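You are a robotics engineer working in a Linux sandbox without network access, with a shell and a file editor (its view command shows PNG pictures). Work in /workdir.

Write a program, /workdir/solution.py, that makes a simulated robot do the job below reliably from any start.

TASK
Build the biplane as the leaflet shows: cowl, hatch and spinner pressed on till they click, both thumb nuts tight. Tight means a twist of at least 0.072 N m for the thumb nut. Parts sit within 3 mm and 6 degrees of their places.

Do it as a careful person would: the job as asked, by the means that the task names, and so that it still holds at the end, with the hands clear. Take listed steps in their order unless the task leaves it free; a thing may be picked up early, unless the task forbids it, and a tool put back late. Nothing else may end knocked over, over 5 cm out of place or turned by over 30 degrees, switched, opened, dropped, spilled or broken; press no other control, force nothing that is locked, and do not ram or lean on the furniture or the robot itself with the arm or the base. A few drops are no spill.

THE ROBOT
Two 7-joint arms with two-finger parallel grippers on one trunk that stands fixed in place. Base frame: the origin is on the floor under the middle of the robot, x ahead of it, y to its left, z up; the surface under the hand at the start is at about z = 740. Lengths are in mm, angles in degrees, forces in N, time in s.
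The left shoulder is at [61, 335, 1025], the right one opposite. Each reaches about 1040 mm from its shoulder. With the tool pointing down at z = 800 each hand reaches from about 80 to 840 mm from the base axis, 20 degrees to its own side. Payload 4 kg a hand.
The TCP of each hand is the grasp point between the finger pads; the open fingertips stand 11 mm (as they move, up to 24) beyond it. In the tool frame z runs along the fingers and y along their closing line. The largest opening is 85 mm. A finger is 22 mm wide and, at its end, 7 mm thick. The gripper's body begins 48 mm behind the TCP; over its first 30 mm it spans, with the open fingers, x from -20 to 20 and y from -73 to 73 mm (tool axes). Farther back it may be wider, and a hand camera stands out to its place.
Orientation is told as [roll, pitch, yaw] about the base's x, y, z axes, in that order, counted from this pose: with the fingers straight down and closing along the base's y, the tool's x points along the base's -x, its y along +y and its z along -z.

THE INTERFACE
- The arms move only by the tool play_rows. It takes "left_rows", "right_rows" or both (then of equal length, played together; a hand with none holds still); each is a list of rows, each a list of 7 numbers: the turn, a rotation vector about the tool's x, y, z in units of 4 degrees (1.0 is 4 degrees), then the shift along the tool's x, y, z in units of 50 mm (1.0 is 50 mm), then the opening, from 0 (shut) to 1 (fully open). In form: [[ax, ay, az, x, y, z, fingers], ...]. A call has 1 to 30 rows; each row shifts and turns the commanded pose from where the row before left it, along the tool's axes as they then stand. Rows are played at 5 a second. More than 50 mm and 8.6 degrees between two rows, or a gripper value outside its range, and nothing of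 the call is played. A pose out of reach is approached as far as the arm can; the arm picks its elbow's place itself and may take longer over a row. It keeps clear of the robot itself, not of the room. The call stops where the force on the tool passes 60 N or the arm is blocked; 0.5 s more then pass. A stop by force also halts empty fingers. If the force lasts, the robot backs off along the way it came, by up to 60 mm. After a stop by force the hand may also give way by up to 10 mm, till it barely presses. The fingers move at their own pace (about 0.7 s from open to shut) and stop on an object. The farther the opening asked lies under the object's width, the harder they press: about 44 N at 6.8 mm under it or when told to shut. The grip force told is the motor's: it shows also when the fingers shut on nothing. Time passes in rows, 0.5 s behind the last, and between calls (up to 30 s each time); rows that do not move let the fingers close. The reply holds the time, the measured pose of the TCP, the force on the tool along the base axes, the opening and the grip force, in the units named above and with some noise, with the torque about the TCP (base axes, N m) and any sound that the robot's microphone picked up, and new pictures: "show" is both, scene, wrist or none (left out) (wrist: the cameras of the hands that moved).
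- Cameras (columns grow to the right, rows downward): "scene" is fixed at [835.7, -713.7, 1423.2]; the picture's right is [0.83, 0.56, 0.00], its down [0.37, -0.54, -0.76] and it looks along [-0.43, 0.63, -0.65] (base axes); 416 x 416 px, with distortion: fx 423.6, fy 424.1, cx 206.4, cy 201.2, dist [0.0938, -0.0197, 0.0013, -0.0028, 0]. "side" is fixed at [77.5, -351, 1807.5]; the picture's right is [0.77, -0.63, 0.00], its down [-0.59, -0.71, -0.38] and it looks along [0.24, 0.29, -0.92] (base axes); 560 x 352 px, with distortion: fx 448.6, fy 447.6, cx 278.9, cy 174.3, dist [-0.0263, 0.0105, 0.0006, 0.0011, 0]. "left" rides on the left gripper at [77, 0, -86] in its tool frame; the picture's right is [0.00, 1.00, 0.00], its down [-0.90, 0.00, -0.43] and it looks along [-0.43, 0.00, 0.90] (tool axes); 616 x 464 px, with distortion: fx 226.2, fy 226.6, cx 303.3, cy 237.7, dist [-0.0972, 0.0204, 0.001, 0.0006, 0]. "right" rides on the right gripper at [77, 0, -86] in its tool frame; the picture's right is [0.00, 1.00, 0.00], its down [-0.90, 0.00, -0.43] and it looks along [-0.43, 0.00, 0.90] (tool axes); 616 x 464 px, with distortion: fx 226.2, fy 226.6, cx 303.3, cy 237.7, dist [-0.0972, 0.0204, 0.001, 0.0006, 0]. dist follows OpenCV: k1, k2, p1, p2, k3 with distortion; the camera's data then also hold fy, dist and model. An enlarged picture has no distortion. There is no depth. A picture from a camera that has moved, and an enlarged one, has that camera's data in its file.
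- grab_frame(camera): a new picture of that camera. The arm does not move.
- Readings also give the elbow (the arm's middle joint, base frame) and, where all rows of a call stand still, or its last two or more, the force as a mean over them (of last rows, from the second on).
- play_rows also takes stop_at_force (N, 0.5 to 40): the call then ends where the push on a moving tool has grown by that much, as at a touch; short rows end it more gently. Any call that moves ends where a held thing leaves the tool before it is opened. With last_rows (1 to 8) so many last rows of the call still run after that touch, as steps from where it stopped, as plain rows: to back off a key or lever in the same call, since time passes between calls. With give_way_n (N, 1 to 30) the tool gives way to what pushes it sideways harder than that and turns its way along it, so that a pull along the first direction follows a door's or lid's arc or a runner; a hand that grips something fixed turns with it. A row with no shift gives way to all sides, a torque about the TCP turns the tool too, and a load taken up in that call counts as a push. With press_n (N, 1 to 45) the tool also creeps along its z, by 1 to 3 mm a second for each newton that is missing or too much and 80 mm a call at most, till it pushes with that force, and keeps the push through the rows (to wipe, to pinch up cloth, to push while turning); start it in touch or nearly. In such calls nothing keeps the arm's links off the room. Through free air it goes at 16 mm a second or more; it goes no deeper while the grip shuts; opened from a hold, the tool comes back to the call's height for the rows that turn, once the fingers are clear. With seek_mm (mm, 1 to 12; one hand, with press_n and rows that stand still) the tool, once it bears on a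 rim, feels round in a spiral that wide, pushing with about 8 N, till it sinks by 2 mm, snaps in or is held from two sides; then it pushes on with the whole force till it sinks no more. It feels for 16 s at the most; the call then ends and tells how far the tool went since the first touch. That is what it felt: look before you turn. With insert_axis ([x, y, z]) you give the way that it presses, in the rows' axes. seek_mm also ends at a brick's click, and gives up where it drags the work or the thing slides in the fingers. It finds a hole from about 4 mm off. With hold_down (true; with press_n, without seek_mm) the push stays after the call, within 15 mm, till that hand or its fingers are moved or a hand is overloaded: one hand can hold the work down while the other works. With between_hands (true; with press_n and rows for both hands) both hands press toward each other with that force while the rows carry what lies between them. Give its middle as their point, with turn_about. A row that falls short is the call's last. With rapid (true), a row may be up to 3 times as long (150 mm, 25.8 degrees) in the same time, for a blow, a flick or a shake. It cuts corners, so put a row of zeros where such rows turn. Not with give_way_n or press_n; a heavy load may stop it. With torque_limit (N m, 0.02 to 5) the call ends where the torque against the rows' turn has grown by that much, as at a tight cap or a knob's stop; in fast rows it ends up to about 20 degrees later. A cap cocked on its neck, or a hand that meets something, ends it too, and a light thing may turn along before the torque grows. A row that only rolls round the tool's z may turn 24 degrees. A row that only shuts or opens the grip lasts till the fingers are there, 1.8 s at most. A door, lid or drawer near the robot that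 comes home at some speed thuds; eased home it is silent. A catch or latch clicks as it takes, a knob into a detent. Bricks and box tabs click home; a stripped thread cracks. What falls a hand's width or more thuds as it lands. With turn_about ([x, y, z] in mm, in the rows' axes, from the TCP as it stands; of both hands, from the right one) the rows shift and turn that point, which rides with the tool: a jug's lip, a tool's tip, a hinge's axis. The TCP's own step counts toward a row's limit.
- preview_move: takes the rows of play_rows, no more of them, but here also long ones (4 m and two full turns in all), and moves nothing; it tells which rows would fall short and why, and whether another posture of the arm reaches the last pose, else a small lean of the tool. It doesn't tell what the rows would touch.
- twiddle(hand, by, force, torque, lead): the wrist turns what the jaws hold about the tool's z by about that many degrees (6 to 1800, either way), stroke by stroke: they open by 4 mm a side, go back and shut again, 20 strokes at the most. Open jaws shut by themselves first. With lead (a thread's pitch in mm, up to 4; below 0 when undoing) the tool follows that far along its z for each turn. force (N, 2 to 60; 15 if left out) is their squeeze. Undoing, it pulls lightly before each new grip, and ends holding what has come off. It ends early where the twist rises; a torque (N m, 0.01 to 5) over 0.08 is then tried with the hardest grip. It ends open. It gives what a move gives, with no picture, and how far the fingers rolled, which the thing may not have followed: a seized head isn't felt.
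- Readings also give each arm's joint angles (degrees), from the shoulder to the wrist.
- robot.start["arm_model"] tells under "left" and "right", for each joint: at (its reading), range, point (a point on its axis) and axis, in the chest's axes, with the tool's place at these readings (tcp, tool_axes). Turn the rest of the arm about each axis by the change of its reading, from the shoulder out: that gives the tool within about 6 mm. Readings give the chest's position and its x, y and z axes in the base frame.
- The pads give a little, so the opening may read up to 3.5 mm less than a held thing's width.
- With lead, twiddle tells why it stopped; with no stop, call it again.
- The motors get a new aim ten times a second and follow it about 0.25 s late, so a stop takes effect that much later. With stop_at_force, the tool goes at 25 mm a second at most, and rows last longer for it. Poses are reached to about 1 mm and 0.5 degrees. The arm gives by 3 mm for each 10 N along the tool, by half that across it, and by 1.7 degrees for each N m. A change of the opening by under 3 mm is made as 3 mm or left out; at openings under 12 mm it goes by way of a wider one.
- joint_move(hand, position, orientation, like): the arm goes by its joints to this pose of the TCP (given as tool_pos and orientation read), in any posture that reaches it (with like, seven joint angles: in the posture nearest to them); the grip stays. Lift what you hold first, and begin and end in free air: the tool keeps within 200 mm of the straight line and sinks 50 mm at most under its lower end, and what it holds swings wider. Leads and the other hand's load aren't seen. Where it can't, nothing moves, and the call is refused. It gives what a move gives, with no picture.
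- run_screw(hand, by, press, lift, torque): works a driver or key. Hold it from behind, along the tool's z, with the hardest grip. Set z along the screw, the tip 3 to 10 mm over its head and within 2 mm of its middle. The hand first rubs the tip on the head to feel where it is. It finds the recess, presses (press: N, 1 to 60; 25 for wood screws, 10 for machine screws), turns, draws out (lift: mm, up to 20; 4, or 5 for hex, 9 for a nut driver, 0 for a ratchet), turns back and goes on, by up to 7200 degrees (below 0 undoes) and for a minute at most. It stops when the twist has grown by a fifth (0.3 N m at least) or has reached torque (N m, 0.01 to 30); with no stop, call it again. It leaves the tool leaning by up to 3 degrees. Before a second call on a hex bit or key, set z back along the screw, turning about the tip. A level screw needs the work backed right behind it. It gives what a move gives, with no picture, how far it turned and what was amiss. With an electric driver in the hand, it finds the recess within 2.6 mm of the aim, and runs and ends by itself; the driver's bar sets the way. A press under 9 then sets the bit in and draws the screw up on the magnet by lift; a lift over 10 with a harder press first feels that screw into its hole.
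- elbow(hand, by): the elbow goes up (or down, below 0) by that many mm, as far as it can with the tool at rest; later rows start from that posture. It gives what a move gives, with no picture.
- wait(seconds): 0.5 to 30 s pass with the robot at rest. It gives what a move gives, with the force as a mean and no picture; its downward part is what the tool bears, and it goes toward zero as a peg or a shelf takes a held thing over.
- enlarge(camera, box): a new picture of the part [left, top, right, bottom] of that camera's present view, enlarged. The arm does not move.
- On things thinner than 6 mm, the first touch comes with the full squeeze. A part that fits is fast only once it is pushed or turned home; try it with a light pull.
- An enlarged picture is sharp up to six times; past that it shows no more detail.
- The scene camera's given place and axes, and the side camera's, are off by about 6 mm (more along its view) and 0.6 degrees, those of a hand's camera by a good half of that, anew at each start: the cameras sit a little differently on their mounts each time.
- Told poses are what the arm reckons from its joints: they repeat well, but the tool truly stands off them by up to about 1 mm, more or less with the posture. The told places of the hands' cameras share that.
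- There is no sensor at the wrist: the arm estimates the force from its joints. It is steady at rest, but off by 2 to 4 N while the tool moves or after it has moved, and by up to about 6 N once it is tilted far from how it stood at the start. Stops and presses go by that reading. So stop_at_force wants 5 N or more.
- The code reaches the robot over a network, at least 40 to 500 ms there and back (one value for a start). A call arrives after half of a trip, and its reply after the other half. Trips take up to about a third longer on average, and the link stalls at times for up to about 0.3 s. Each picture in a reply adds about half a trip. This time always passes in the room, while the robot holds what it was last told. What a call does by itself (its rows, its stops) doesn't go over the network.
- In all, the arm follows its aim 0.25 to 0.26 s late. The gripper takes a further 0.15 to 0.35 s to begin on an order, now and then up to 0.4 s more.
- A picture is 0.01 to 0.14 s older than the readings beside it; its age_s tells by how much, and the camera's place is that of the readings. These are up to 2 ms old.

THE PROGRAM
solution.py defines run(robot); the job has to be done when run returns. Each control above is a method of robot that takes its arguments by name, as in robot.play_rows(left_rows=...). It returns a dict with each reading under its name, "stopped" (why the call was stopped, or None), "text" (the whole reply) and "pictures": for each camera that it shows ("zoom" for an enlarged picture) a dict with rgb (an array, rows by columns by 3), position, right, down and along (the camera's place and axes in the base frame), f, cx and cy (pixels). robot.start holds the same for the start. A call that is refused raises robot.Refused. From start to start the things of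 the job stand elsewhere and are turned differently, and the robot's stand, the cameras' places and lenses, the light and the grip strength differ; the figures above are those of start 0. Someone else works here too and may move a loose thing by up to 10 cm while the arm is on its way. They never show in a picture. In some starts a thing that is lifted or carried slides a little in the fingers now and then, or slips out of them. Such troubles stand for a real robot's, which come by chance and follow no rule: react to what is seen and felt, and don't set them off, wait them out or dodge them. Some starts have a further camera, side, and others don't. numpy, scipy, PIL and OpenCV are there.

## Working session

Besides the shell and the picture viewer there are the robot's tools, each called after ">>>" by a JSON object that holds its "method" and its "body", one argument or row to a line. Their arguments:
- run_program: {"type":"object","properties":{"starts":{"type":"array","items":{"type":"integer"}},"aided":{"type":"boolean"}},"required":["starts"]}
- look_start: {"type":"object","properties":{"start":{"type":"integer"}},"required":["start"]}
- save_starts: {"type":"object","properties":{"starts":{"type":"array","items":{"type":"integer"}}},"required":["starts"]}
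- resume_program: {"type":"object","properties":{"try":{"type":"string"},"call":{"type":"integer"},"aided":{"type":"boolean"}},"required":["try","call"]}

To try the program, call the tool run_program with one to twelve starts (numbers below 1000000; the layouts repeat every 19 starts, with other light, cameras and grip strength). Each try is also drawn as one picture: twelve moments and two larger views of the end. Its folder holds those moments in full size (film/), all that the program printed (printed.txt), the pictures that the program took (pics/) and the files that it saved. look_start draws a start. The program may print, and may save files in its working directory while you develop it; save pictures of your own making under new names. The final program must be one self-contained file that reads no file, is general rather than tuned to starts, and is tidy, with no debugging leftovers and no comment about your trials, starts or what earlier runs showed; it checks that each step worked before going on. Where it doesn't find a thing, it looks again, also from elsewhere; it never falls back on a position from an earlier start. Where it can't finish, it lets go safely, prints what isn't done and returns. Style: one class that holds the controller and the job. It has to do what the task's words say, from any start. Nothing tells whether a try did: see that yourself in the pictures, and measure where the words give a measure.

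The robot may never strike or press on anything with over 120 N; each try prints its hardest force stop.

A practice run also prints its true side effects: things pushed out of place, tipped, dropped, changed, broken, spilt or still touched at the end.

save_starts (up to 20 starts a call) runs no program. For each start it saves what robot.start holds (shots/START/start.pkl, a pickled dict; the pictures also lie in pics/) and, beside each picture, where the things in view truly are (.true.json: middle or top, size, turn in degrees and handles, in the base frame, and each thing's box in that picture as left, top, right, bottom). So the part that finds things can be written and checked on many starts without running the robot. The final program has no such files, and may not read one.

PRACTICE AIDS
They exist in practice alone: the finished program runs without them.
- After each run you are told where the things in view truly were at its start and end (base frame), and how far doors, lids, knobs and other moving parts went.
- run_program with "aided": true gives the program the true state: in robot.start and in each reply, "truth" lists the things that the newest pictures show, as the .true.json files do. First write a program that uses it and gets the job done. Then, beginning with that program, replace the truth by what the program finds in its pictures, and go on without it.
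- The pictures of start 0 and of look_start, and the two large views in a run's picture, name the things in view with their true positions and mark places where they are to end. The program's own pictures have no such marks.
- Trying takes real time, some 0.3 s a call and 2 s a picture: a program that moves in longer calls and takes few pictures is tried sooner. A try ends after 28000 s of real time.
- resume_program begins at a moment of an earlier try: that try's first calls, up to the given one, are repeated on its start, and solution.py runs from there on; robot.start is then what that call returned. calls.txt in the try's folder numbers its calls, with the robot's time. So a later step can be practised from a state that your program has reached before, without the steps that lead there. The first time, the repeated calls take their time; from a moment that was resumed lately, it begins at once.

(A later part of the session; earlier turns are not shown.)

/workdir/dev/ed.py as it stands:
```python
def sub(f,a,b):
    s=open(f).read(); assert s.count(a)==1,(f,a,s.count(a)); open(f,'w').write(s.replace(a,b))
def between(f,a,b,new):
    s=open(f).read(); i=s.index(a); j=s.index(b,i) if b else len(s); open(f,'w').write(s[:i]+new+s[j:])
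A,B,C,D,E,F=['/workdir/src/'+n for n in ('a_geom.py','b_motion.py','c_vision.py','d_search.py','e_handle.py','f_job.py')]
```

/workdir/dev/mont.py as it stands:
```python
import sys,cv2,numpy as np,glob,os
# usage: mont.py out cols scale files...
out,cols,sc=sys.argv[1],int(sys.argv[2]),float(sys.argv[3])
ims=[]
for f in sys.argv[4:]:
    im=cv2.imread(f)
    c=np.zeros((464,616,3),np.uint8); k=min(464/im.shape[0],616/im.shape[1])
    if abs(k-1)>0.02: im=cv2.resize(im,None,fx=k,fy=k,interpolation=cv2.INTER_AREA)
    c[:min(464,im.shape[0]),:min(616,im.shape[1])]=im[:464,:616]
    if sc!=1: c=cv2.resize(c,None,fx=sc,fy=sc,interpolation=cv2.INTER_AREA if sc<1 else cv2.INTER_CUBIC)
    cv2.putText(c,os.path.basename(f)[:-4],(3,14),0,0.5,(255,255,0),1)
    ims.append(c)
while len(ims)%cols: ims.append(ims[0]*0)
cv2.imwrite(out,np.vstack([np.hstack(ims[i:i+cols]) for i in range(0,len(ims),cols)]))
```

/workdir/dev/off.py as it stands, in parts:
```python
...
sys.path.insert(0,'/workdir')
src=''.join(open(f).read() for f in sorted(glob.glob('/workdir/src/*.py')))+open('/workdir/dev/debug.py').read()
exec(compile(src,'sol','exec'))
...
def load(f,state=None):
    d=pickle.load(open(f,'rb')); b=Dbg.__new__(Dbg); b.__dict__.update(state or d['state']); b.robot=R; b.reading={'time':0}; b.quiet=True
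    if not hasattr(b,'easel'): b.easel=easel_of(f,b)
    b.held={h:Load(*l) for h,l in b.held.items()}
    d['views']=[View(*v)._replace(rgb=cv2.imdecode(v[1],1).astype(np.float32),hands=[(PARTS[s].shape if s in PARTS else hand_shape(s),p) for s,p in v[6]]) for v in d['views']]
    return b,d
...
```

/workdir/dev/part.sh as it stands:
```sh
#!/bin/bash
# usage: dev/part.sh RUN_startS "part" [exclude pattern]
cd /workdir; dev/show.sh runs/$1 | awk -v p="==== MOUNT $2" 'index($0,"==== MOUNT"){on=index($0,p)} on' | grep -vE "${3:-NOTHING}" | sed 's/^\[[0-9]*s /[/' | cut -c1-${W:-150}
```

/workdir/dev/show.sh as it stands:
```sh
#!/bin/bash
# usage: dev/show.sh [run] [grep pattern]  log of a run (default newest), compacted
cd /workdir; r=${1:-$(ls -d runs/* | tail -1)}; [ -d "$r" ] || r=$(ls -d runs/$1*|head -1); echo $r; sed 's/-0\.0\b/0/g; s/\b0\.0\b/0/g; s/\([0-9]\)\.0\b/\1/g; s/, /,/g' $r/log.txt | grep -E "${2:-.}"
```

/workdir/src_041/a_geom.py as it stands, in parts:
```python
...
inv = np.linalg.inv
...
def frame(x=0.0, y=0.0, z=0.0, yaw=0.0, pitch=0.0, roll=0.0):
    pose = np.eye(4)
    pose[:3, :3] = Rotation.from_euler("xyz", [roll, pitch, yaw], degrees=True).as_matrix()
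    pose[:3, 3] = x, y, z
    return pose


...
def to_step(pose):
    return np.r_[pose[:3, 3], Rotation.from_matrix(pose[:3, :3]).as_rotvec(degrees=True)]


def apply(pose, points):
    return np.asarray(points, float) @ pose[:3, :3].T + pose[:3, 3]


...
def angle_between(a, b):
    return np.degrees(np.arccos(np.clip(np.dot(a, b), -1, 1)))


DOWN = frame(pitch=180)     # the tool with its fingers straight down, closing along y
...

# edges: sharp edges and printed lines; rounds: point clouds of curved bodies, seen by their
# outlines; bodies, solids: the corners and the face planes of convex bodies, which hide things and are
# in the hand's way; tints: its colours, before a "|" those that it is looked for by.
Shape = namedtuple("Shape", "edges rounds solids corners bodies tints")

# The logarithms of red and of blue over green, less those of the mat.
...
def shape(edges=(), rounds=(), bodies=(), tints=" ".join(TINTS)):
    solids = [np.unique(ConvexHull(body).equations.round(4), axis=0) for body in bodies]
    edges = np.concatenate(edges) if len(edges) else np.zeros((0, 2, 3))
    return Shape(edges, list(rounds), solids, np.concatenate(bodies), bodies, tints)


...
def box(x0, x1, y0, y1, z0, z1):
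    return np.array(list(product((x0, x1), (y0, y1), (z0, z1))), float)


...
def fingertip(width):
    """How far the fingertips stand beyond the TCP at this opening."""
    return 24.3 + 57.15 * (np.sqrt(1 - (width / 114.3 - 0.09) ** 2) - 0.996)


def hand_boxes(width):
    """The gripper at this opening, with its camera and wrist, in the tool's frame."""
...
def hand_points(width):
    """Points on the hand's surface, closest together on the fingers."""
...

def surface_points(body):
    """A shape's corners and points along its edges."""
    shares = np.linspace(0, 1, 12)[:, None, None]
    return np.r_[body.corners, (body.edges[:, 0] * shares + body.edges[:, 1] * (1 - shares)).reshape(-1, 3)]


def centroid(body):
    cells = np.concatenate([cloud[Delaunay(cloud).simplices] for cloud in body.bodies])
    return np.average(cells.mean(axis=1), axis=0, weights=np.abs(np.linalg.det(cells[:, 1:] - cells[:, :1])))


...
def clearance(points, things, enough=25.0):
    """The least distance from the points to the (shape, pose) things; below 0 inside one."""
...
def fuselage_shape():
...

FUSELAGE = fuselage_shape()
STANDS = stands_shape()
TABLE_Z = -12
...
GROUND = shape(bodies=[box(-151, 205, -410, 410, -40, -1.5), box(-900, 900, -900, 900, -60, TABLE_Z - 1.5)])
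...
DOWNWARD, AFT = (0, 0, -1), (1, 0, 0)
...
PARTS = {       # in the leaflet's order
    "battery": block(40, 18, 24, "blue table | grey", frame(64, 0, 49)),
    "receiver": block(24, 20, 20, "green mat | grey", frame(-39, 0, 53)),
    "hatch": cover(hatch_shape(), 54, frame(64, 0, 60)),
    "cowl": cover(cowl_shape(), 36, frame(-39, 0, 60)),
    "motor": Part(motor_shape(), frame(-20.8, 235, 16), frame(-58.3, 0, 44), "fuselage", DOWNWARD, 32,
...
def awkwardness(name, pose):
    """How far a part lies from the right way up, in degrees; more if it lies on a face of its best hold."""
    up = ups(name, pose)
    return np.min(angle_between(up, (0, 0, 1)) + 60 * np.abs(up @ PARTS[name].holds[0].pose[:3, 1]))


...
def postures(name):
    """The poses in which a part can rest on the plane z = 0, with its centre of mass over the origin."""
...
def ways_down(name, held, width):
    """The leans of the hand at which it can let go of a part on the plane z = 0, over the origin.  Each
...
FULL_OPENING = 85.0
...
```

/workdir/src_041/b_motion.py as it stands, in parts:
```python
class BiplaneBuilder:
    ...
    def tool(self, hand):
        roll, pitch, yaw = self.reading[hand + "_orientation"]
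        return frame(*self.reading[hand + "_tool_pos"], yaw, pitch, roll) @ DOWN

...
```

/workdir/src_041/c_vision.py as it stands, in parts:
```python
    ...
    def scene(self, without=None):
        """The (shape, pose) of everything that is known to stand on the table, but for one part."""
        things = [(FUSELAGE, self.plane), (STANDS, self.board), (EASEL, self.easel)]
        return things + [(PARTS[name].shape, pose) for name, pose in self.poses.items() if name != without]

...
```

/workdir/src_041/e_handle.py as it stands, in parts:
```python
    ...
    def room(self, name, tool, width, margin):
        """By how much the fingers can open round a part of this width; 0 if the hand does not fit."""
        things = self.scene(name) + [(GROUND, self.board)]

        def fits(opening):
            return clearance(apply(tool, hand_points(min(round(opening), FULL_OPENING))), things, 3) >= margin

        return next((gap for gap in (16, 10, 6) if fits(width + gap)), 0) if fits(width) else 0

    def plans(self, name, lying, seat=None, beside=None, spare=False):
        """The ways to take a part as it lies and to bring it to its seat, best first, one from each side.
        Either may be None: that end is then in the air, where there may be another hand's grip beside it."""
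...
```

```bash
cd /workdir; W=190 dev/part.sh 041_start174 "hatch" "fit[0-9]+ fuselage|PLANE|cand[0-9]|fingers|NO PLAN" | cut -c1-165 | tail -n +50 | head -30; cd runs/041_start174; ls f06[45]* f072* f086*; python3 ../../dev/mont.py /tmp/m.png 2 0.8 f064_Rhatch_0.jpg f065_hatch_0.jpg f072_hatch_0.jpg f086_hatch_0.jpg
```

```text
[c529] PLAN hatch right grip [0,5,9,80,-80,62] gap 16 from [-34.8,-197.4,22.3,-25.4,156.1,-68.7] lean 27 to None 0.1s
[c532] fit96 hatch 0.97 doubt 0.08 d [0.4,-0.6,0.1,0,0,0.1]
[c536] LAY DOWN hatch
[c542] push stopped left [0,0.4,-4.3] dF [1,-1,1] w 54
[c542] RELEASE hatch at [-24.3,-227.5,19.3,-19.2,117.5,-116.9] awk 150
[c552] rec97 hatch 0.82 [-8,-272.2,25.3,-155.4,-27.2,6.2] awk 180 3.2s
[c553] PLAN hatch right grip [-2,0,8,174,0,47] gap 16 from [-8.1,-272.2,25.3,-155.8,-27.4,5.3] lean 37 to None 0.1s
[c557] fit98 hatch 0.61 doubt 0.14 d [0.2,0.4,0.1,0,0,-1.7]
[c557] fit99 hatch 0.99 doubt 0.37 d [0.3,0,1.5,-1.1,2.2,-1.1]
[c561] LAY DOWN hatch
[c570] push stopped left [-0.3,-0.1,-5] dF [1,-1,0] w 38.5
[c570] RELEASE hatch at [-31.3,-238.8,33.4,153.2,-7.5,88.6] awk 120
   c572 play_rows {'right hand out of reach,approached as far as the arm can': 'row 3 (row 3: joint 4 at its end (1 is at the shoulder); short by 8 mm and 0 degrees)
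[c573] !! NOT ARRIVED right [-1.31,1.54,29.92,0.6,0.2,0.17] None
[c581] rec100 hatch 0.81 [1,-226.9,25.6,-12,175,-34.3] awk 180 3.1s
[c582] PLAN hatch right grip [-2,0,3,0,-150,0] gap 16 from [1,-227,25.6,-11.9,174.8,-34] lean 37 to None 0.1s
[c585] fit101 hatch 0.71 doubt 0.13 d [0.4,0.3,0.2,0,0,0.1]
[c585] fit102 hatch 0.99 doubt 0.38 d [0.3,0.7,1.4,-0.3,2.1,-0.4]
[c589] LAY DOWN hatch
[c597] push stopped left [0,0.1,-5.3] dF [1,-2,1] w 38.5
[c597] RELEASE hatch at [-30.4,-234.5,33.6,29.5,117.4,-16.9] awk 120
[c607] rec103 hatch 0.86 [7,-235.9,22.5,-46.4,-146.4,63.6] awk 177 22.3s
[c608] PLAN hatch right grip [0,-1,8,69,69,-69] gap 16 from [7,-235.9,22.5,-46.4,-146.4,63.6] lean 43 to None 0.1s
[c612] fit104 hatch 0.93 doubt 0.32 d [0.3,-0.8,0.1,0,0,-0.1]
[c616] LAY DOWN hatch
[c622] push stopped left [0.3,-0.3,-5] dF [2,0,0] w 54
[c622] RELEASE hatch at [-19.4,-230.3,14.5,-3,-66.6,162.1] awk 87
[c634] rec105 hatch 0.92 [-19.2,-225.4,0.5,-0.1,0.2,174.5] awk 0 3.6s
[c644] PLAN hatch right grip [0,0,2,0,0,0] gap 16 from [-19.2,-225.4,0.5,0,0,174.5] lean 0 to [64.5,-0.7,60,0,0,-179.5] 0.7s
[c647] fit106 hatch 0.85 doubt 0.13 d [0.1,-0.1,-0.1,0,0,0]
f064_Rhatch.pkl
f064_Rhatch_0.jpg
f064_Rhatch_1.jpg
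f065_hatch.pkl
f065_hatch_0.jpg
f072_hatch.pkl
f072_hatch_0.jpg
f086_hatch.pkl
f086_hatch_0.jpg
```

View /tmp/m.png

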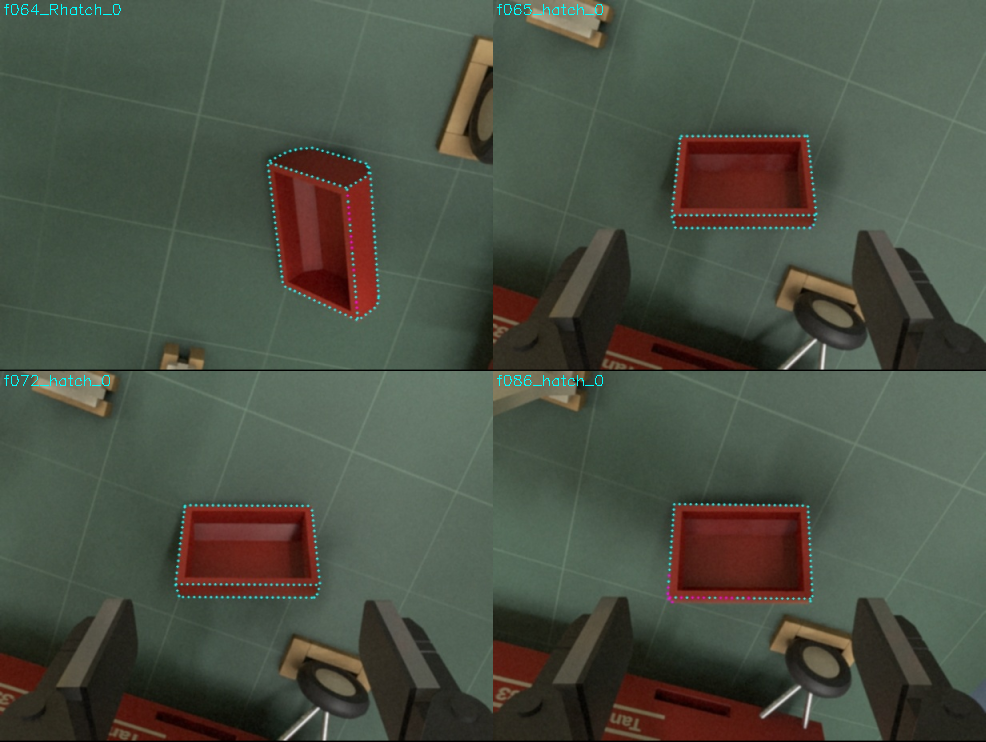

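```bash
cd /workdir; cat > /tmp/t.py <<'EOF'
exec(open('/workdir/dev/off.py').read())
np.set_printoptions(precision=1,suppress=True)
for n in ('f065','f072','f079','f086'):
    b,d=load(f'/workdir/runs/041_start174/{n}_hatch.pkl')
    t=b.aim['right']@frame(z=45)
    print(n,(inv(b.board)@t)[:3].round(2).tolist())
    for lim in hand_boxes(70):
        axes=[np.linspace(a,c,15) for a,c in np.reshape(lim,(3,2))]; g=np.stack(np.meshgrid(*axes),-1).reshape(-1,3)
        print('  ',round(clearance(apply(t,g),b.scene('hatch')+[(GROUND,b.board)],60),1),end='')
    print()
    stud=apply(inv(t)@b.plane,[(0,-24,128),(14,-33,112),(-14,-33,112)]); print(stud)
EOF
python3 /tmp/t.py; grep -E "^(235|236|237|296|297|298|418|419|420) " runs/041_start174/calls.txt
```

```text
f065 [[0.33, -0.94, 0.08, 6.9], [-0.92, -0.34, -0.21, -91.63], [0.23, -0.0, -0.97, 34.68]]
   17.9   22.6   25.4   19.6   18.1   22.9   25.8   10.6   -1.0   37.0   12.7
[[ -42.7  -16.4 -105.7]
 [ -33.5  -26.5  -87.1]
 [ -42.6   -0.1  -89.3]]
f072 [[0.34, -0.94, 0.08, 5.96], [-0.92, -0.35, -0.21, -91.96], [0.22, -0.0, -0.98, 35.56]]
   18.8   23.6   25.6   20.0   19.0   23.7   25.6   9.6   -1.3   37.5   14.0
[[ -42.9  -17.5 -104.5]
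 [ -33.6  -27.6  -86. ]
 [ -42.8   -1.3  -88.1]]
f079 [[0.34, -0.94, 0.08, 6.51], [-0.92, -0.35, -0.21, -92.22], [0.22, -0.0, -0.98, 32.98]]
   16.2   20.9   25.7   20.6   16.5   21.3   26.2   9.6   -1.2   35.8   11.4
[[ -43.   -17.6 -107.1]
 [ -33.7  -27.6  -88.5]
 [ -42.9   -1.3  -90.8]]
f086 [[0.35, -0.94, -0.02, 6.9], [-0.94, -0.35, 0.05, -95.68], [-0.06, -0.0, -1.0, 30.82]]
   15.6   20.6   36.7   42.7   15.6   20.6   33.8   25.9   4.0   19.7   25.4
[[-74.1 -19.  -93.1]
 [-60.  -29.  -77.9]
 [-69.5  -2.7 -77.3]]
235 427.8 s play_rows
236 429.7 s play_rows
237 430.8 s wait
296 571.8 s play_rows
297 573.6 s play_rows
298 574.7 s wait
418 858.0 s play_rows
419 860.4 s play_rows
420 862.7 s play_rows
```

```bash
cd /workdir; cat > /tmp/e3.py <<'EOF'
exec(open('/workdir/dev/ed.py').read())
import re
sub(A,'''# edges: sharp edges and printed lines; rounds: point clouds of curved bodies, seen by their
# outlines; bodies, solids: the corners and the face planes of convex bodies, which hide things and are
# in the hand's way; tints: its colours, before a "|" those that it is looked for by.
Shape = namedtuple("Shape", "edges rounds solids corners bodies tints")''','''# edges: sharp edges and printed lines; rounds: point clouds of curved bodies, seen by their
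# outlines; bodies, solids: the corners and the face planes of convex bodies, which hide things and are
# in the hand's way; corners: those of all bodies; points: these and more along the edges; tints: its
# colours, before a "|" those that it is looked for by.
Shape = namedtuple("Shape", "edges rounds bodies solids corners points tints")''')
sub(A,'''    return Shape(edges, list(rounds), solids, np.concatenate(bodies), bodies, tints)
''','''    along = np.linspace(edges[:, 0], edges[:, 1], 12).reshape(-1, 3)
    return Shape(edges, list(rounds), bodies, solids, np.concatenate(bodies), np.concatenate([*bodies, along]), tints)
''')
between(A,'def surface_points(body):','def centroid(body):','')
for f in (A,C,D,E,F,'/workdir/dev/debug.py'):
    s=open(f).read()
    s=re.sub(r'surface_points\((PARTS\[name\]\.shape|part\.shape|body|part\[0\]|PARTS\[self\.held\[hand\]\[0\]\]\.shape)\)',r'\1.points',s)
    open(f,'w').write(s)
sub(E,'''        things = self.scene(name) + [(GROUND, self.board)]

        def fits(opening):
            return clearance(apply(tool, hand_points(min(round(opening), FULL_OPENING))), things, 3) >= margin

        return next((gap for gap in (16, 10, 6) if fits(width + gap)), 0) if fits(width) else 0
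''','''        things = self.scene(name) + [(GROUND, self.board)]

        def fits(opening):
            return clearance(apply(tool, hand_points(min(round(opening), FULL_OPENING))), things, 3) >= margin

        if not fits(width) or clearance(points_of(things), [(WRIST, tool)], 3) < margin:
            return 0
        return next((gap for gap in (16, 10, 6) if fits(width + gap)), 0)
''')
sub(E,'''        others = np.concatenate([apply(place, body.points) for body, place in self.scene()])
''','''        others = points_of(self.scene())
''')
sub(A,'''def centroid(body):''','''def points_of(things):
    return np.concatenate([apply(pose, body.points) for body, pose in things])


def centroid(body):''')
sub(A,'''FUSELAGE = fuselage_shape()
''','''WRIST = shape(bodies=[box(*limits) for limits in hand_boxes(0)[8:]])
FUSELAGE = fuselage_shape()
''')
EOF
python3 /tmp/e3.py; grep -n "surface_points" src/*.py dev/debug.py; cat > dev/t13.py <<'EOF'
exec(open('/workdir/dev/off.py').read())
f=sorted(glob.glob('/workdir/runs/041_start174/f087*.pkl'))[0]
b,d=load(f); b.goes=0
def g(plan): return to_step(plan.grip.tool@frame(z=fingertip(plan.grip.width))@inv(DOWN)).round().astype(int).tolist()
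for name in sys.argv[1].split(','):
    order=list(PARTS); b.mounted=order[:order.index(name)]
    b.poses={n:b.plane@PARTS[n].seat for n in b.mounted}
    seat=b.plane@PARTS[name].seat
    for post in postures(name):
        lying=b.board@frame(-35,-220,0,30)@post; b.poses[name]=lying
        direct=list(islice(b.plans(name,lying,seat),1))
        print(name,'up',post[2,:3].round(2),'awk',round(awkwardness(name,lying)),'direct',[g(p) for p in direct])
        if direct: continue
        out=[]
        for plan in b.plans(name,lying):
            down,pose=min(ways_down(name, inv(plan.grip.tool), plan.grip.width),key=lambda e:e[0])
            lean = angle_between((plan.pose @ plan.grip.tool)[:3, 2], DOWNWARD)
            out.append((round(down + plan.grip.cost / 2 + lean / 8 - plan.gap),round(down),'lean',round(lean),'w',plan.grip.width,'gc',plan.grip.cost,'up',pose[2,:3].round(1).tolist()))
        for o in sorted(out)[:6:2]: print('     ',*o)
EOF
python3 dev/t13.py hatch,cowl
```

```text
hatch up [0. 0. 1.] awk 0 direct [[0, 0, 2, 0, 0, 0]]
hatch up [ 0.   -0.38 -0.93] awk 180 direct []
      86 95 lean 49 w 38 gc 2.0 up [-1.0, 0.0, 0.0]
      91 102 lean 37 w 38 gc 0.0 up [-1.0, 0.0, -0.3]
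      92 100 lean 49 w 38 gc 2.0 up [-1.0, 0.0, -0.3]
hatch up [ 0. -1.  0.] awk 150 direct []
      12 8 lean 60 w 54 gc 25.0 up [-0.0, -0.0, 1.0]
      13 10 lean 45 w 54 gc 25.0 up [-0.0, -0.3, 1.0]
      38 38 lean 30 w 54 gc 25.0 up [-0.0, -0.5, 0.9]
hatch up [1. 0. 0.] awk 90 direct [[2, 0, 8, 47, 0, 174]]
cowl up [0. 0. 1.] awk 0 direct [[0, 0, 2, 0, 0, 0]]
cowl up [-0.  0. -1.] awk 180 direct []
      84 93 lean 60 w 38 gc 0.0 up [-1.0, 0.0, -0.0]
      84 95 lean 45 w 38 gc 0.0 up [-1.0, 0.0, 0.0]
      90 100 lean 45 w 38 gc 0.0 up [-1.0, 0.0, -0.3]
cowl up [-1.  0.  0.] awk 90 direct [[-2, 0, 8, 0, -30, 0]]
cowl up [ 0. -1.  0.] awk 150 direct []
      12 8 lean 60 w 36 gc 25.0 up [-0.0, -0.0, 1.0]
      13 10 lean 45 w 36 gc 25.0 up [-0.0, -0.3, 1.0]
      38 38 lean 30 w 36 gc 25.0 up [-0.0, -0.5, 0.9]
```

```bash
cd /workdir; for p in hatch cowl battery receiver motor propeller spinner nut fin strut; do echo -n "$p: "; cat runs/03[3-9]_*/log.txt runs/04*/log.txt | grep -E "rec[0-9]+ (left |right )?$p 0\.[7-9]" | grep -oE "awk [0-9]+" | awk '{c[int(($2+5)/10)*10]++} END{for(k in c) printf "%s:%s\n",k,c[k]}' | sort -n | tr '\n' ' '; echo; done; for s in 169 172 173 175 171 164; do echo == $s; dev/show.sh 041_start$s "TROUBLE|NUDGE|HAND OVER|PATH|NOT ARR|UNWIND" | tail -n +2 | cut -c1-110 | grep -v "load of 7" | head -12; done
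```

```text
hatch: 0:40 180:16 
cowl: 0:42 40:4 90:2 180:2 
battery: 0:47 90:2 130:1 150:3 180:2 
receiver: 0:44 90:1 
motor: 
propeller: 30:1 90:2 
spinner: 0:9 20:5 30:2 40:1 60:1 
nut: 0:107 70:1 90:10 180:12 
fin: 0:1 20:1 120:13 130:15 150:12 160:1 
strut: 0:1 90:14 150:6 
== 169
[331s c175] UNWIND left False [99.7,32.9,110.5,135.2,-58.7,67.2,-72.6]
[432s c228] !! TROUBLE cowl RuntimeError('the cowl slipped out of the fingers')
[728s c364] UNWIND right False [-8.6,-2.1,-23.1,133,-29.7,38.3,-107.6]
[924s c474] !! PATH right -0.27 0 hand of 6
== 172
[508s c217] UNWIND right False [9.7,-0.7,-5.5,134.2,-29.3,35.8,-107.5]
[661s c294] UNWIND left False [40.8,-1.1,17.9,132.4,-25.1,34.8,-119.1]
[855s c386] !! TROUBLE spinner RuntimeError('the spinner lies askew in the fingers')
[1015s c461] !! PATH right -0.52 0 hand of 6
[1057s c480] !! TROUBLE tailplane RuntimeError('the tailplane slipped out of the fingers')
[1172s c522] !! TROUBLE tailplane RuntimeError('the tailplane is unclear in the fingers')
[1498s c676] !! PATH right -0.13 0 hand of 6
== 173
[308s c154] !! TROUBLE receiver RuntimeError('the fingers missed the receiver')
[442s c229] UNWIND right False [21.7,-3,17.8,136.3,-29.2,39.3,-97.5]
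[767s c417] !! PATH right -0.74 0 hand of 6
[1076s c574] !! PATH right -0.03 0 hand of 6
== 175
[702s c404] !! PATH right -0.56 0 hand of 6
[781s c455] !! TROUBLE fin RuntimeError('the fin slipped out of the fingers')
[876s c505] HAND OVER left
[908s c534] UNWIND left False [-0.6,-3.3,-5.2,139.7,-90.2,42.2,10.4]
[911s c539] UNWIND right True [134.2,-33.8,102.4,142.7,8.8,-19.7,-6.4]
[1106s c650] !! PATH right -0.08 0 hand of 6
[1286s c771] !! TROUBLE left nut RuntimeError('the left nut slipped out of the fingers')
== 171
[139s c70] UNWIND left False [113.6,8.5,64.9,122.1,-9.3,54.5,72.5]
[386s c172] UNWIND left False [90.2,46.5,104.9,124.5,-68.3,80.8,-76.1]
[449s c207] UNWIND right False [-27.4,-10.1,-25.7,141.5,-36.2,44.4,-87.5]
[587s c286] UNWIND right False [-1,-11,-4.1,140.2,-29.2,43.9,-98.1]
[784s c406] !! PATH right -0.96 0 hand of 6
[788s c410] !! TROUBLE spinner RuntimeError('the spinner is not home yet')
[864s c459] !! PATH right -0.03 0 hand of 6
[1306s c706] !! PATH left -3.99 5 load of 10
[1309s c707] !! PATH left -3.95 3 load of 10
[1312s c708] !! PATH left -2.28 0 hand of 6
[1316s c710] !! PATH left -0.73 0 hand of 14
== 164
[291s c178] UNWIND right False [8.5,-0.9,-7,134.6,-29.6,35.4,-107.4]
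[367s c227] !! TROUBLE cowl RuntimeError('the cowl is not where it was')
[491s c304] UNWIND right False [13.6,-2.2,-1.3,133.1,-28.1,38.2,-109.2]
[648s c420] !! PATH right -1.28 1 hand of 6
```

```bash
cd /workdir; W=170 dev/part.sh 041_start172 "spinner" "fit[0-9]+ (fuselage|motor)|PLANE|cand[0-9]" | head -30; W=170 dev/part.sh 041_start174 "spinner" "fit[0-9]+ (fuselage|motor)|PLANE|cand[0-9]" | head -20; W=170 dev/part.sh 041_start171 "spinner" "fit[0-9]+ (fuselage|motor)|PLANE|cand[0-9]" | head -30
```

```text
[c365] ==== MOUNT spinner
[c370] PLAN spinner right grip [-12,0,-6,0,0,0] gap 16 from [-52.2,-340,30,0,-3.5,0] lean 4 to [-95.3,-1.8,44,0,0,0.2] 0.7s
[c373] fit95 spinner 1.00 doubt 0.23 d [0,-0.6,0,0,0,0.6]
[c376] fingers right 0 -> 16 39.1
[c376] way out [-18,0,0]
[c383] watch True [-52,148,148] [0.2,-21.9,-115]
[c386] fit99 spinner 0.55 doubt 0.16 d [1.7,-0.3,2,0,1.4,0.1]
[c386] fit100 spinner 0.56 doubt 0.18 d [1.7,-0.3,2,0,3.5,0.2]
[c386] fit101 spinner 0.57 doubt 0.17 d [0.1,0,-0.2,0,-0.1,0]
[c386] fit102 spinner 0.79 doubt 0.21 d [2.2,-0.3,1.5,0,-7.4,0.2]
[c386] fit103 spinner 0.75 doubt 0.16 d [0,0,0,0,-0.1,0]
[c386] fit104 spinner 0.60 doubt 0.18 d [1.5,-0.1,1.5,0,-3.6,0.1]
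[c386] fit105 spinner 0.59 doubt 0.15 d [0,0,0,0,-0.2,0]
[c386] fit106 spinner 0.76 doubt 0.17 d [2,0,1.6,0,6.5,0]
[c386] fit107 spinner 0.75 doubt 0.15 d [0,0,0,0,0.2,0]
[c386] fit108 spinner 0.53 doubt 0.23 d [-10.1,0,8.7,0,-0.1,0]
[c386] fit109 spinner 0.64 doubt 0.22 d [0.7,-0.1,1.2,0,0.6,0]
[c386] !! TROUBLE spinner RuntimeError('the spinner lies askew in the fingers')
[c387] fingers left 91.2 -> 85.2 0
[c390] LAY DOWN spinner
[c396] push stopped left [0.5,-0.4,-4.1] dF [1,1,2] w 15.6
[c396] RELEASE spinner at [-51.4,-239.6,9.2,0,-6.5,-0.1] awk 6
[c397] fingers right 26 -> 26.4 0.1
[c418] rec112 spinner 0.94 [-51.1,-239.6,9.3,-46.7,-12.6,-5.6] awk 32 9.1s
[c420] PLAN spinner right grip [-12,0,-4,0,0,0] gap 16 from [-51.1,-239.6,9.3,0.1,-13.4,-0.1] lean 13 to [-94.9,-0.8,44,0,0,0] 0.9s
[c423] fit113 spinner 1.00 doubt 0.33 d [-0.5,0.5,0,0,0,0]
[c426] fingers right 0 -> 15.6 38.9
[c431] watch True [-51,149,148] [-0.1,-21.9,-115.2]
[c434] fit117 spinner 0.89 doubt 0.16 d [0.9,0,-1.5,0,-0.3,-0.1]
[c435] feed clearance 0.8
[c780] ==== MOUNT spinner
[c785] PLAN spinner right grip [-12,0,6,-180,0,0] gap 16 from [-52.2,-340,30,179.9,0,5.5] lean 3 to [-94.7,-1.3,44,-150,-0.8,0.2] 0.9s
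[c788] fit142 spinner 0.88 doubt 0.25 d [-0.2,-0.6,0,0,0,0.6]
[c791] fingers right 0 -> 15.9 43.9
[c791] way out [-18,0,0]
[c798] watch True [-52,149,147] [-0.1,-21.9,-114.4]
[c801] fit146 spinner 0.55 doubt 0.19 d [1.6,0,2.3,0,-0.1,0]
[c801] fit147 spinner 0.52 doubt 0.21 d [1.5,-0.1,2.3,0,1.7,0.1]
[c801] fit148 spinner 0.58 doubt 0.19 d [0.3,0,-0.4,0,-0.2,0]
[c801] fit149 spinner 0.88 doubt 0.19 d [1.6,0,2.2,0,-3.9,-0.1]
[c801] fit150 spinner 0.88 doubt 0.16 d [0,0.1,0,0,-0.2,0]
[c801] fit151 spinner 0.66 doubt 0.32 d [5.3,-0.3,-3.4,0,1.4,0.2]
[c801] fit152 spinner 0.64 doubt 0.20 d [-0.6,-0.1,0.4,0,0.1,0]
[c801] fit153 spinner 0.91 doubt 0.18 d [1.5,0.2,2.3,0,10.5,-0.1]
[c801] fit154 spinner 0.90 doubt 0.16 d [0,0,0,0,0.3,0]
[c801] fit155 spinner 0.52 doubt 0.39 d [5.1,-0.1,-5.8,0,-2.6,0]
[c801] fit156 spinner 0.55 doubt 0.33 d [0,-0.1,-0.1,0,0,0]
[c801] !! TROUBLE spinner RuntimeError('the spinner lies askew in the fingers')
[c802] fingers left 91.1 -> 85.1 0.1
[c805] LAY DOWN spinner
[c353] ==== MOUNT spinner
[c358] PLAN spinner right grip [-12,0,-4,0,0,0] gap 16 from [-52.2,-340,30,0,-3.5,0] lean 4 to [-94.8,0.6,44,0,0,0] 1.0s
[c361] fit83 spinner 1.00 doubt 0.23 d [-1.1,0.4,0,0,0,0.5]
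[c364] fingers right 0 -> 15.9 20.6
[c364] way out [-18,0,0]
[c371] watch True [-51,150,148] [-0.2,-22.3,-114.4]
[c374] fit87 spinner 0.93 doubt 0.13 d [0.3,0.1,-0.3,0,-4.3,0]
[c375] feed clearance 0.75
[c382] push stopped left [8,0.4,0] dF [-1,0,-2] w 15.9
[c383] wiggle 1.6 [1.5,-0.2,0.6] [2,0,2]
[c385] push stopped left [6.2,0.8,-0.7] dF [-2,0,0] w 15.9
[c404] press False -2.1/2 -1.8/3 -1.8/3 -1.3/5 -1.3/5 -1.1/7 -0.9/8 -0.8/8 -0.4/10 -0.3/9 0/10 1.1/10 1.3/10 2.1/11 3.1/11 3.3/11 3.7/12 3.8/12 4/14
[c405] RELEASE spinner rel seat [3.4,-0.2,-0.6,0,-1.9,0.3]
[c406] fingers right 21.9 -> 22 0
[c406] !! PATH right -0.96 0 hand of 6
[c410] fit91 spinner 0.93 doubt 0.14 d [-1.8,-0.1,0,-0.1,0.2,-0.3]
[c410] !! TROUBLE spinner RuntimeError('the spinner is not home yet')
[c411] fingers left 91.3 -> 85.3 0
[c415] fingers right 28 -> 28.1 0
[c428] GRIP IN PLACE spinner [1.68,1.04,0.72]
[c430] PLAN spinner right grip [-12,0,-4,0,0,0] gap 16 from [-95.5,-1.3,43.7,-0.2,-1.9,0] lean 2 to [-93.9,-1.9,44,0,0,0.4] 0.2s
[c433] fit94 spinner 0.88 doubt 0.24 d [-0.1,0.3,0,0,0,0]
[c436] fingers right 0 -> 15.9 20.9
[c439] push stopped left [5.2,0.4,0.2] dF [-1,0,-1] w 15.9
   c457 play_rows {'heard': 'snap'}
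[c457] press True -0.8/2 -0.7/3 -0.6/3 -0.4/6 -0.3/5 -0.2/7 -0.2/9 0.1/9 0.2/10 0.4/11 0.9/11 1.3/11 2.1/11 2.4/11 3.2/12 3.3/12 3.6/14 4.7/13
[c458] RELEASE spinner rel seat [4.5,0.2,0.6,-0.2,-1.5,-0.3]
[c459] fingers right 21.9 -> 21.5 0.2
[c459] !! PATH right -0.03 0 hand of 6
[c462] fit96 spinner 0.91 doubt 0.69 d [-0.6,0.1,0.9,0,-0.1,-0.1]
```

```bash
cd /workdir; for d in runs/033_* runs/040_* runs/041_*; do dev/part.sh $(basename $d) spinner >/dev/null; W=400 dev/part.sh $(basename $d) spinner | grep -E "\] press" | awk -v d=$(basename $d) '{printf "%s %s %s %s %s| ", substr(d,10), $3, $(NF-4), $(NF-2), $NF}'; done | fold -w 200
```

```text
133 True 0.5/7 1/9 1.9/11| 134 True 0.1/10 0.8/12 1.8/12| 136 True -0.9/11 -0.3/13 0.9/13| 137 True 0.1/12 0.8/13 2/14| 138 True -0.3/9 0.3/11 1.5/12| 139 True 0.4/2 0.9/3 1.9/5| 140 True 1.6/11 1.9/1
3 2.8/14| 141 True 0.4/11 0.8/13 1.8/14| 142 True 0.7/9 1.2/11 2.4/11| 144 True -0.3/6 0.1/7 0.8/8| 151 True 0.6/8 0.8/10 2/10| 153 True 0.7/12 0.9/12 2.1/13| 156 True 0.4/11 0.6/12 1.7/13| 157 True -
0.4/10 0.1/12 1.6/15| 158 True 0.4/9 0.6/11 1.8/12| 159 True 0.7/7 1/9 2.2/9| 160 True 0/8 0.3/10 1.5/9| 163 True 0.2/9 0.7/12 1.8/13| 164 True 0.8/12 1/13 2.9/14| 165 True 1.3/7 1.5/8 2.5/11| 166 Tru
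e 0.3/9 0.6/10 0.8/12| 167 True 0.4/11 1.1/13 1.9/14| 168 True 1.9/8 2.6/11 3.5/11| 169 True 0.1/7 0.3/9 1.5/9| 170 True 0.2/7 0.5/9 1.8/11| 171 False 3.1/11 3.7/12 4/14| 171 True 2.4/11 3.3/12 4.7/13
| 172 True 0.5/12 0.8/14 1.9/15| 173 True 0.6/12 0.9/13 2/15| 174 True 0.2/11 0.5/14 1.7/15| 175 True -0.3/9 0.1/10 1.3/11| 
```

```bash
cd /workdir; for d in runs/033_* runs/040_* runs/041_*; do W=400 dev/part.sh $(basename $d) spinner | grep -E "fingers (right|left) 0 ->" | head -1| awk -v d=$(basename $d) '{printf "%s:%s ", substr(d,10), $NF}'; done; echo; for s in 171 175; do W=300 dev/part.sh 041_start$s hatch | grep "\] press";  W=300 dev/part.sh 041_start$s cowl | grep "\] press"; done; W=170 dev/part.sh 041_start172 "tailplane" "fit[0-9]+ (fuselage|motor)|PLANE|cand[0-9]|NO PLAN|watch" | head -40
```

```text
133:41.6 134:23.8 136:35 137:42.8 138:39.9 139:23.3 140:40.1 141:37.6 142:25.8 144:21.4 151:41.7 153:29.6 156:25.4 157:27.4 158:19.3 159:30.9 160:43.1 163:32.4 164:24.5 165:23.1 166:35 167:23.8 168:24.7 169:36.2 170:24.5 171:20.6 172:39.1 173:33.9 174:43.9 175:22.3 
[c240] press True -2/3 -1.8/7 -0.7/9
[c280] press True -2.2/3 -2/7 -1.9/11 -1.6/15 -1.4/18 -1.2/21 -0.9/24
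[c250] press True -1.8/3 -1.7/5 -1.6/7 -1.4/10 -0.6/12
[c286] press True -1.6/4 -1.5/9 -0.5/11
[c465] ==== MOUNT tailplane
[c470] PLAN tailplane left grip [15,0,1,0,0,90] gap 16 from [70.5,305,12,0,0,0] lean 0 to [149.3,0.5,60,0,0,0] 1.6s
[c473] fit122 tailplane 0.94 doubt 0.09 d [-0.8,-0.6,0.6,0.1,0,0]
[c476] fingers left 0 -> 42 39
   c479 play_rows {'stopped': 'stopped in row 7 (left hand): the held thing left the tool','heard': 'thud'}
[c480] !! TROUBLE tailplane RuntimeError('the tailplane slipped out of the fingers')
[c481] fingers left 6 -> 6 0
[c504] rec125 tailplane 0.94 [97.4,234.4,8.8,7.9,-0.3,-1.4] awk 8 25.2s
[c506] PLAN tailplane left grip [15,-25,1,0,0,90] gap 16 from [97.4,234.4,8.8,7.9,-0.3,-1.4] lean 8 to [149,1.1,60,0,0,0.3] 3.5s
[c509] fit126 tailplane 0.96 doubt 0.15 d [0.2,-0.2,-0.1,-0.1,0,0]
[c512] fingers left 0 -> 41.6 38.6
[c512] way out [-15,-4,3]
[c522] fit130 tailplane 0.53 doubt 0.19 d [-2.7,-0.4,0,-0.2,-0.3,0.4]
[c522] fit131 tailplane 0.60 doubt 0.19 d [-3,-0.3,0.2,-1,-0.5,1.5]
[c522] fit132 tailplane 0.62 doubt 0.19 d [0,-0.1,0,-0.2,0,0.1]
[c522] fit133 tailplane 0.54 doubt 0.24 d [-3.8,-0.4,0.7,-1,13.7,0.7]
[c522] fit134 tailplane 0.58 doubt 0.21 d [0.5,0,-0.4,-0.3,-0.2,0.2]
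[c522] fit135 tailplane 0.54 doubt 0.23 d [-3.4,0.7,0.4,-0.5,-14.4,1.4]
[c522] fit136 tailplane 0.58 doubt 0.18 d [0.4,0.1,-0.3,-0.3,-0.1,0.2]
[c522] fit137 tailplane 0.40 doubt 0.26 d [0.6,-0.3,10,-3.9,5.8,0.3]
[c522] fit138 tailplane 0.38 doubt 0.23 d [-0.2,0,0.3,0,0.2,0.1]
[c522] fit139 tailplane 0.48 doubt 0.24 d [8.4,0,6.6,-2.1,4.8,0]
[c522] fit140 tailplane 0.49 doubt 0.22 d [0.1,0,0,0,0,0]
[c522] !! TROUBLE tailplane RuntimeError('the tailplane is unclear in the fingers')
[c524] LAY DOWN tailplane
[c530] push stopped left [-0.2,0.7,-5.3] dF [1,-1,2] w 40.8
[c530] RELEASE tailplane at [70.6,304.3,13.4,0.1,0.3,0] awk 1
[c531] fingers left 51.6 -> 51.6 0.2
[c554] rec143 tailplane 0.98 [70.6,304.8,12.5,0.1,-0.7,-4.3] awk 1 0.3s
[c556] PLAN tailplane left grip [15,0,1,0,0,90] gap 16 from [70.5,304.8,12.7,0,0,-4.3] lean 0 to [148.8,0.2,60,0,0,0.1] 1.0s
[c559] fit144 tailplane 0.95 doubt 0.09 d [0.5,-0.1,0.2,-0.1,0,-0.1]
[c562] fingers left 0 -> 42 38.7
[c570] fit148 tailplane 0.93 doubt 0.08 d [-0.7,-0.1,-0.8,0.4,0.3,-0.2]
[c571] feed clearance 0.16
[c578] push stopped left [-0.2,0.1,-4.8] dF [0,0,0] w 42
[c579] RELEASE tailplane rel seat [0.3,0,1.1,-0.4,0.3,-0.2]
[c580] fingers left 52 -> 52.4 0.2
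[c584] fit152 tailplane 0.95 doubt 0.08 d [0,-0.3,0.2,-0.1,0.3,-0.1]
[c584] ==== DONE tailplane True rel seat [0.1,-0.2,0.6,-0.1,0.4,-0.1]
[c584] CHECKPOINT before fin call 584 real 882 cpu 165
```

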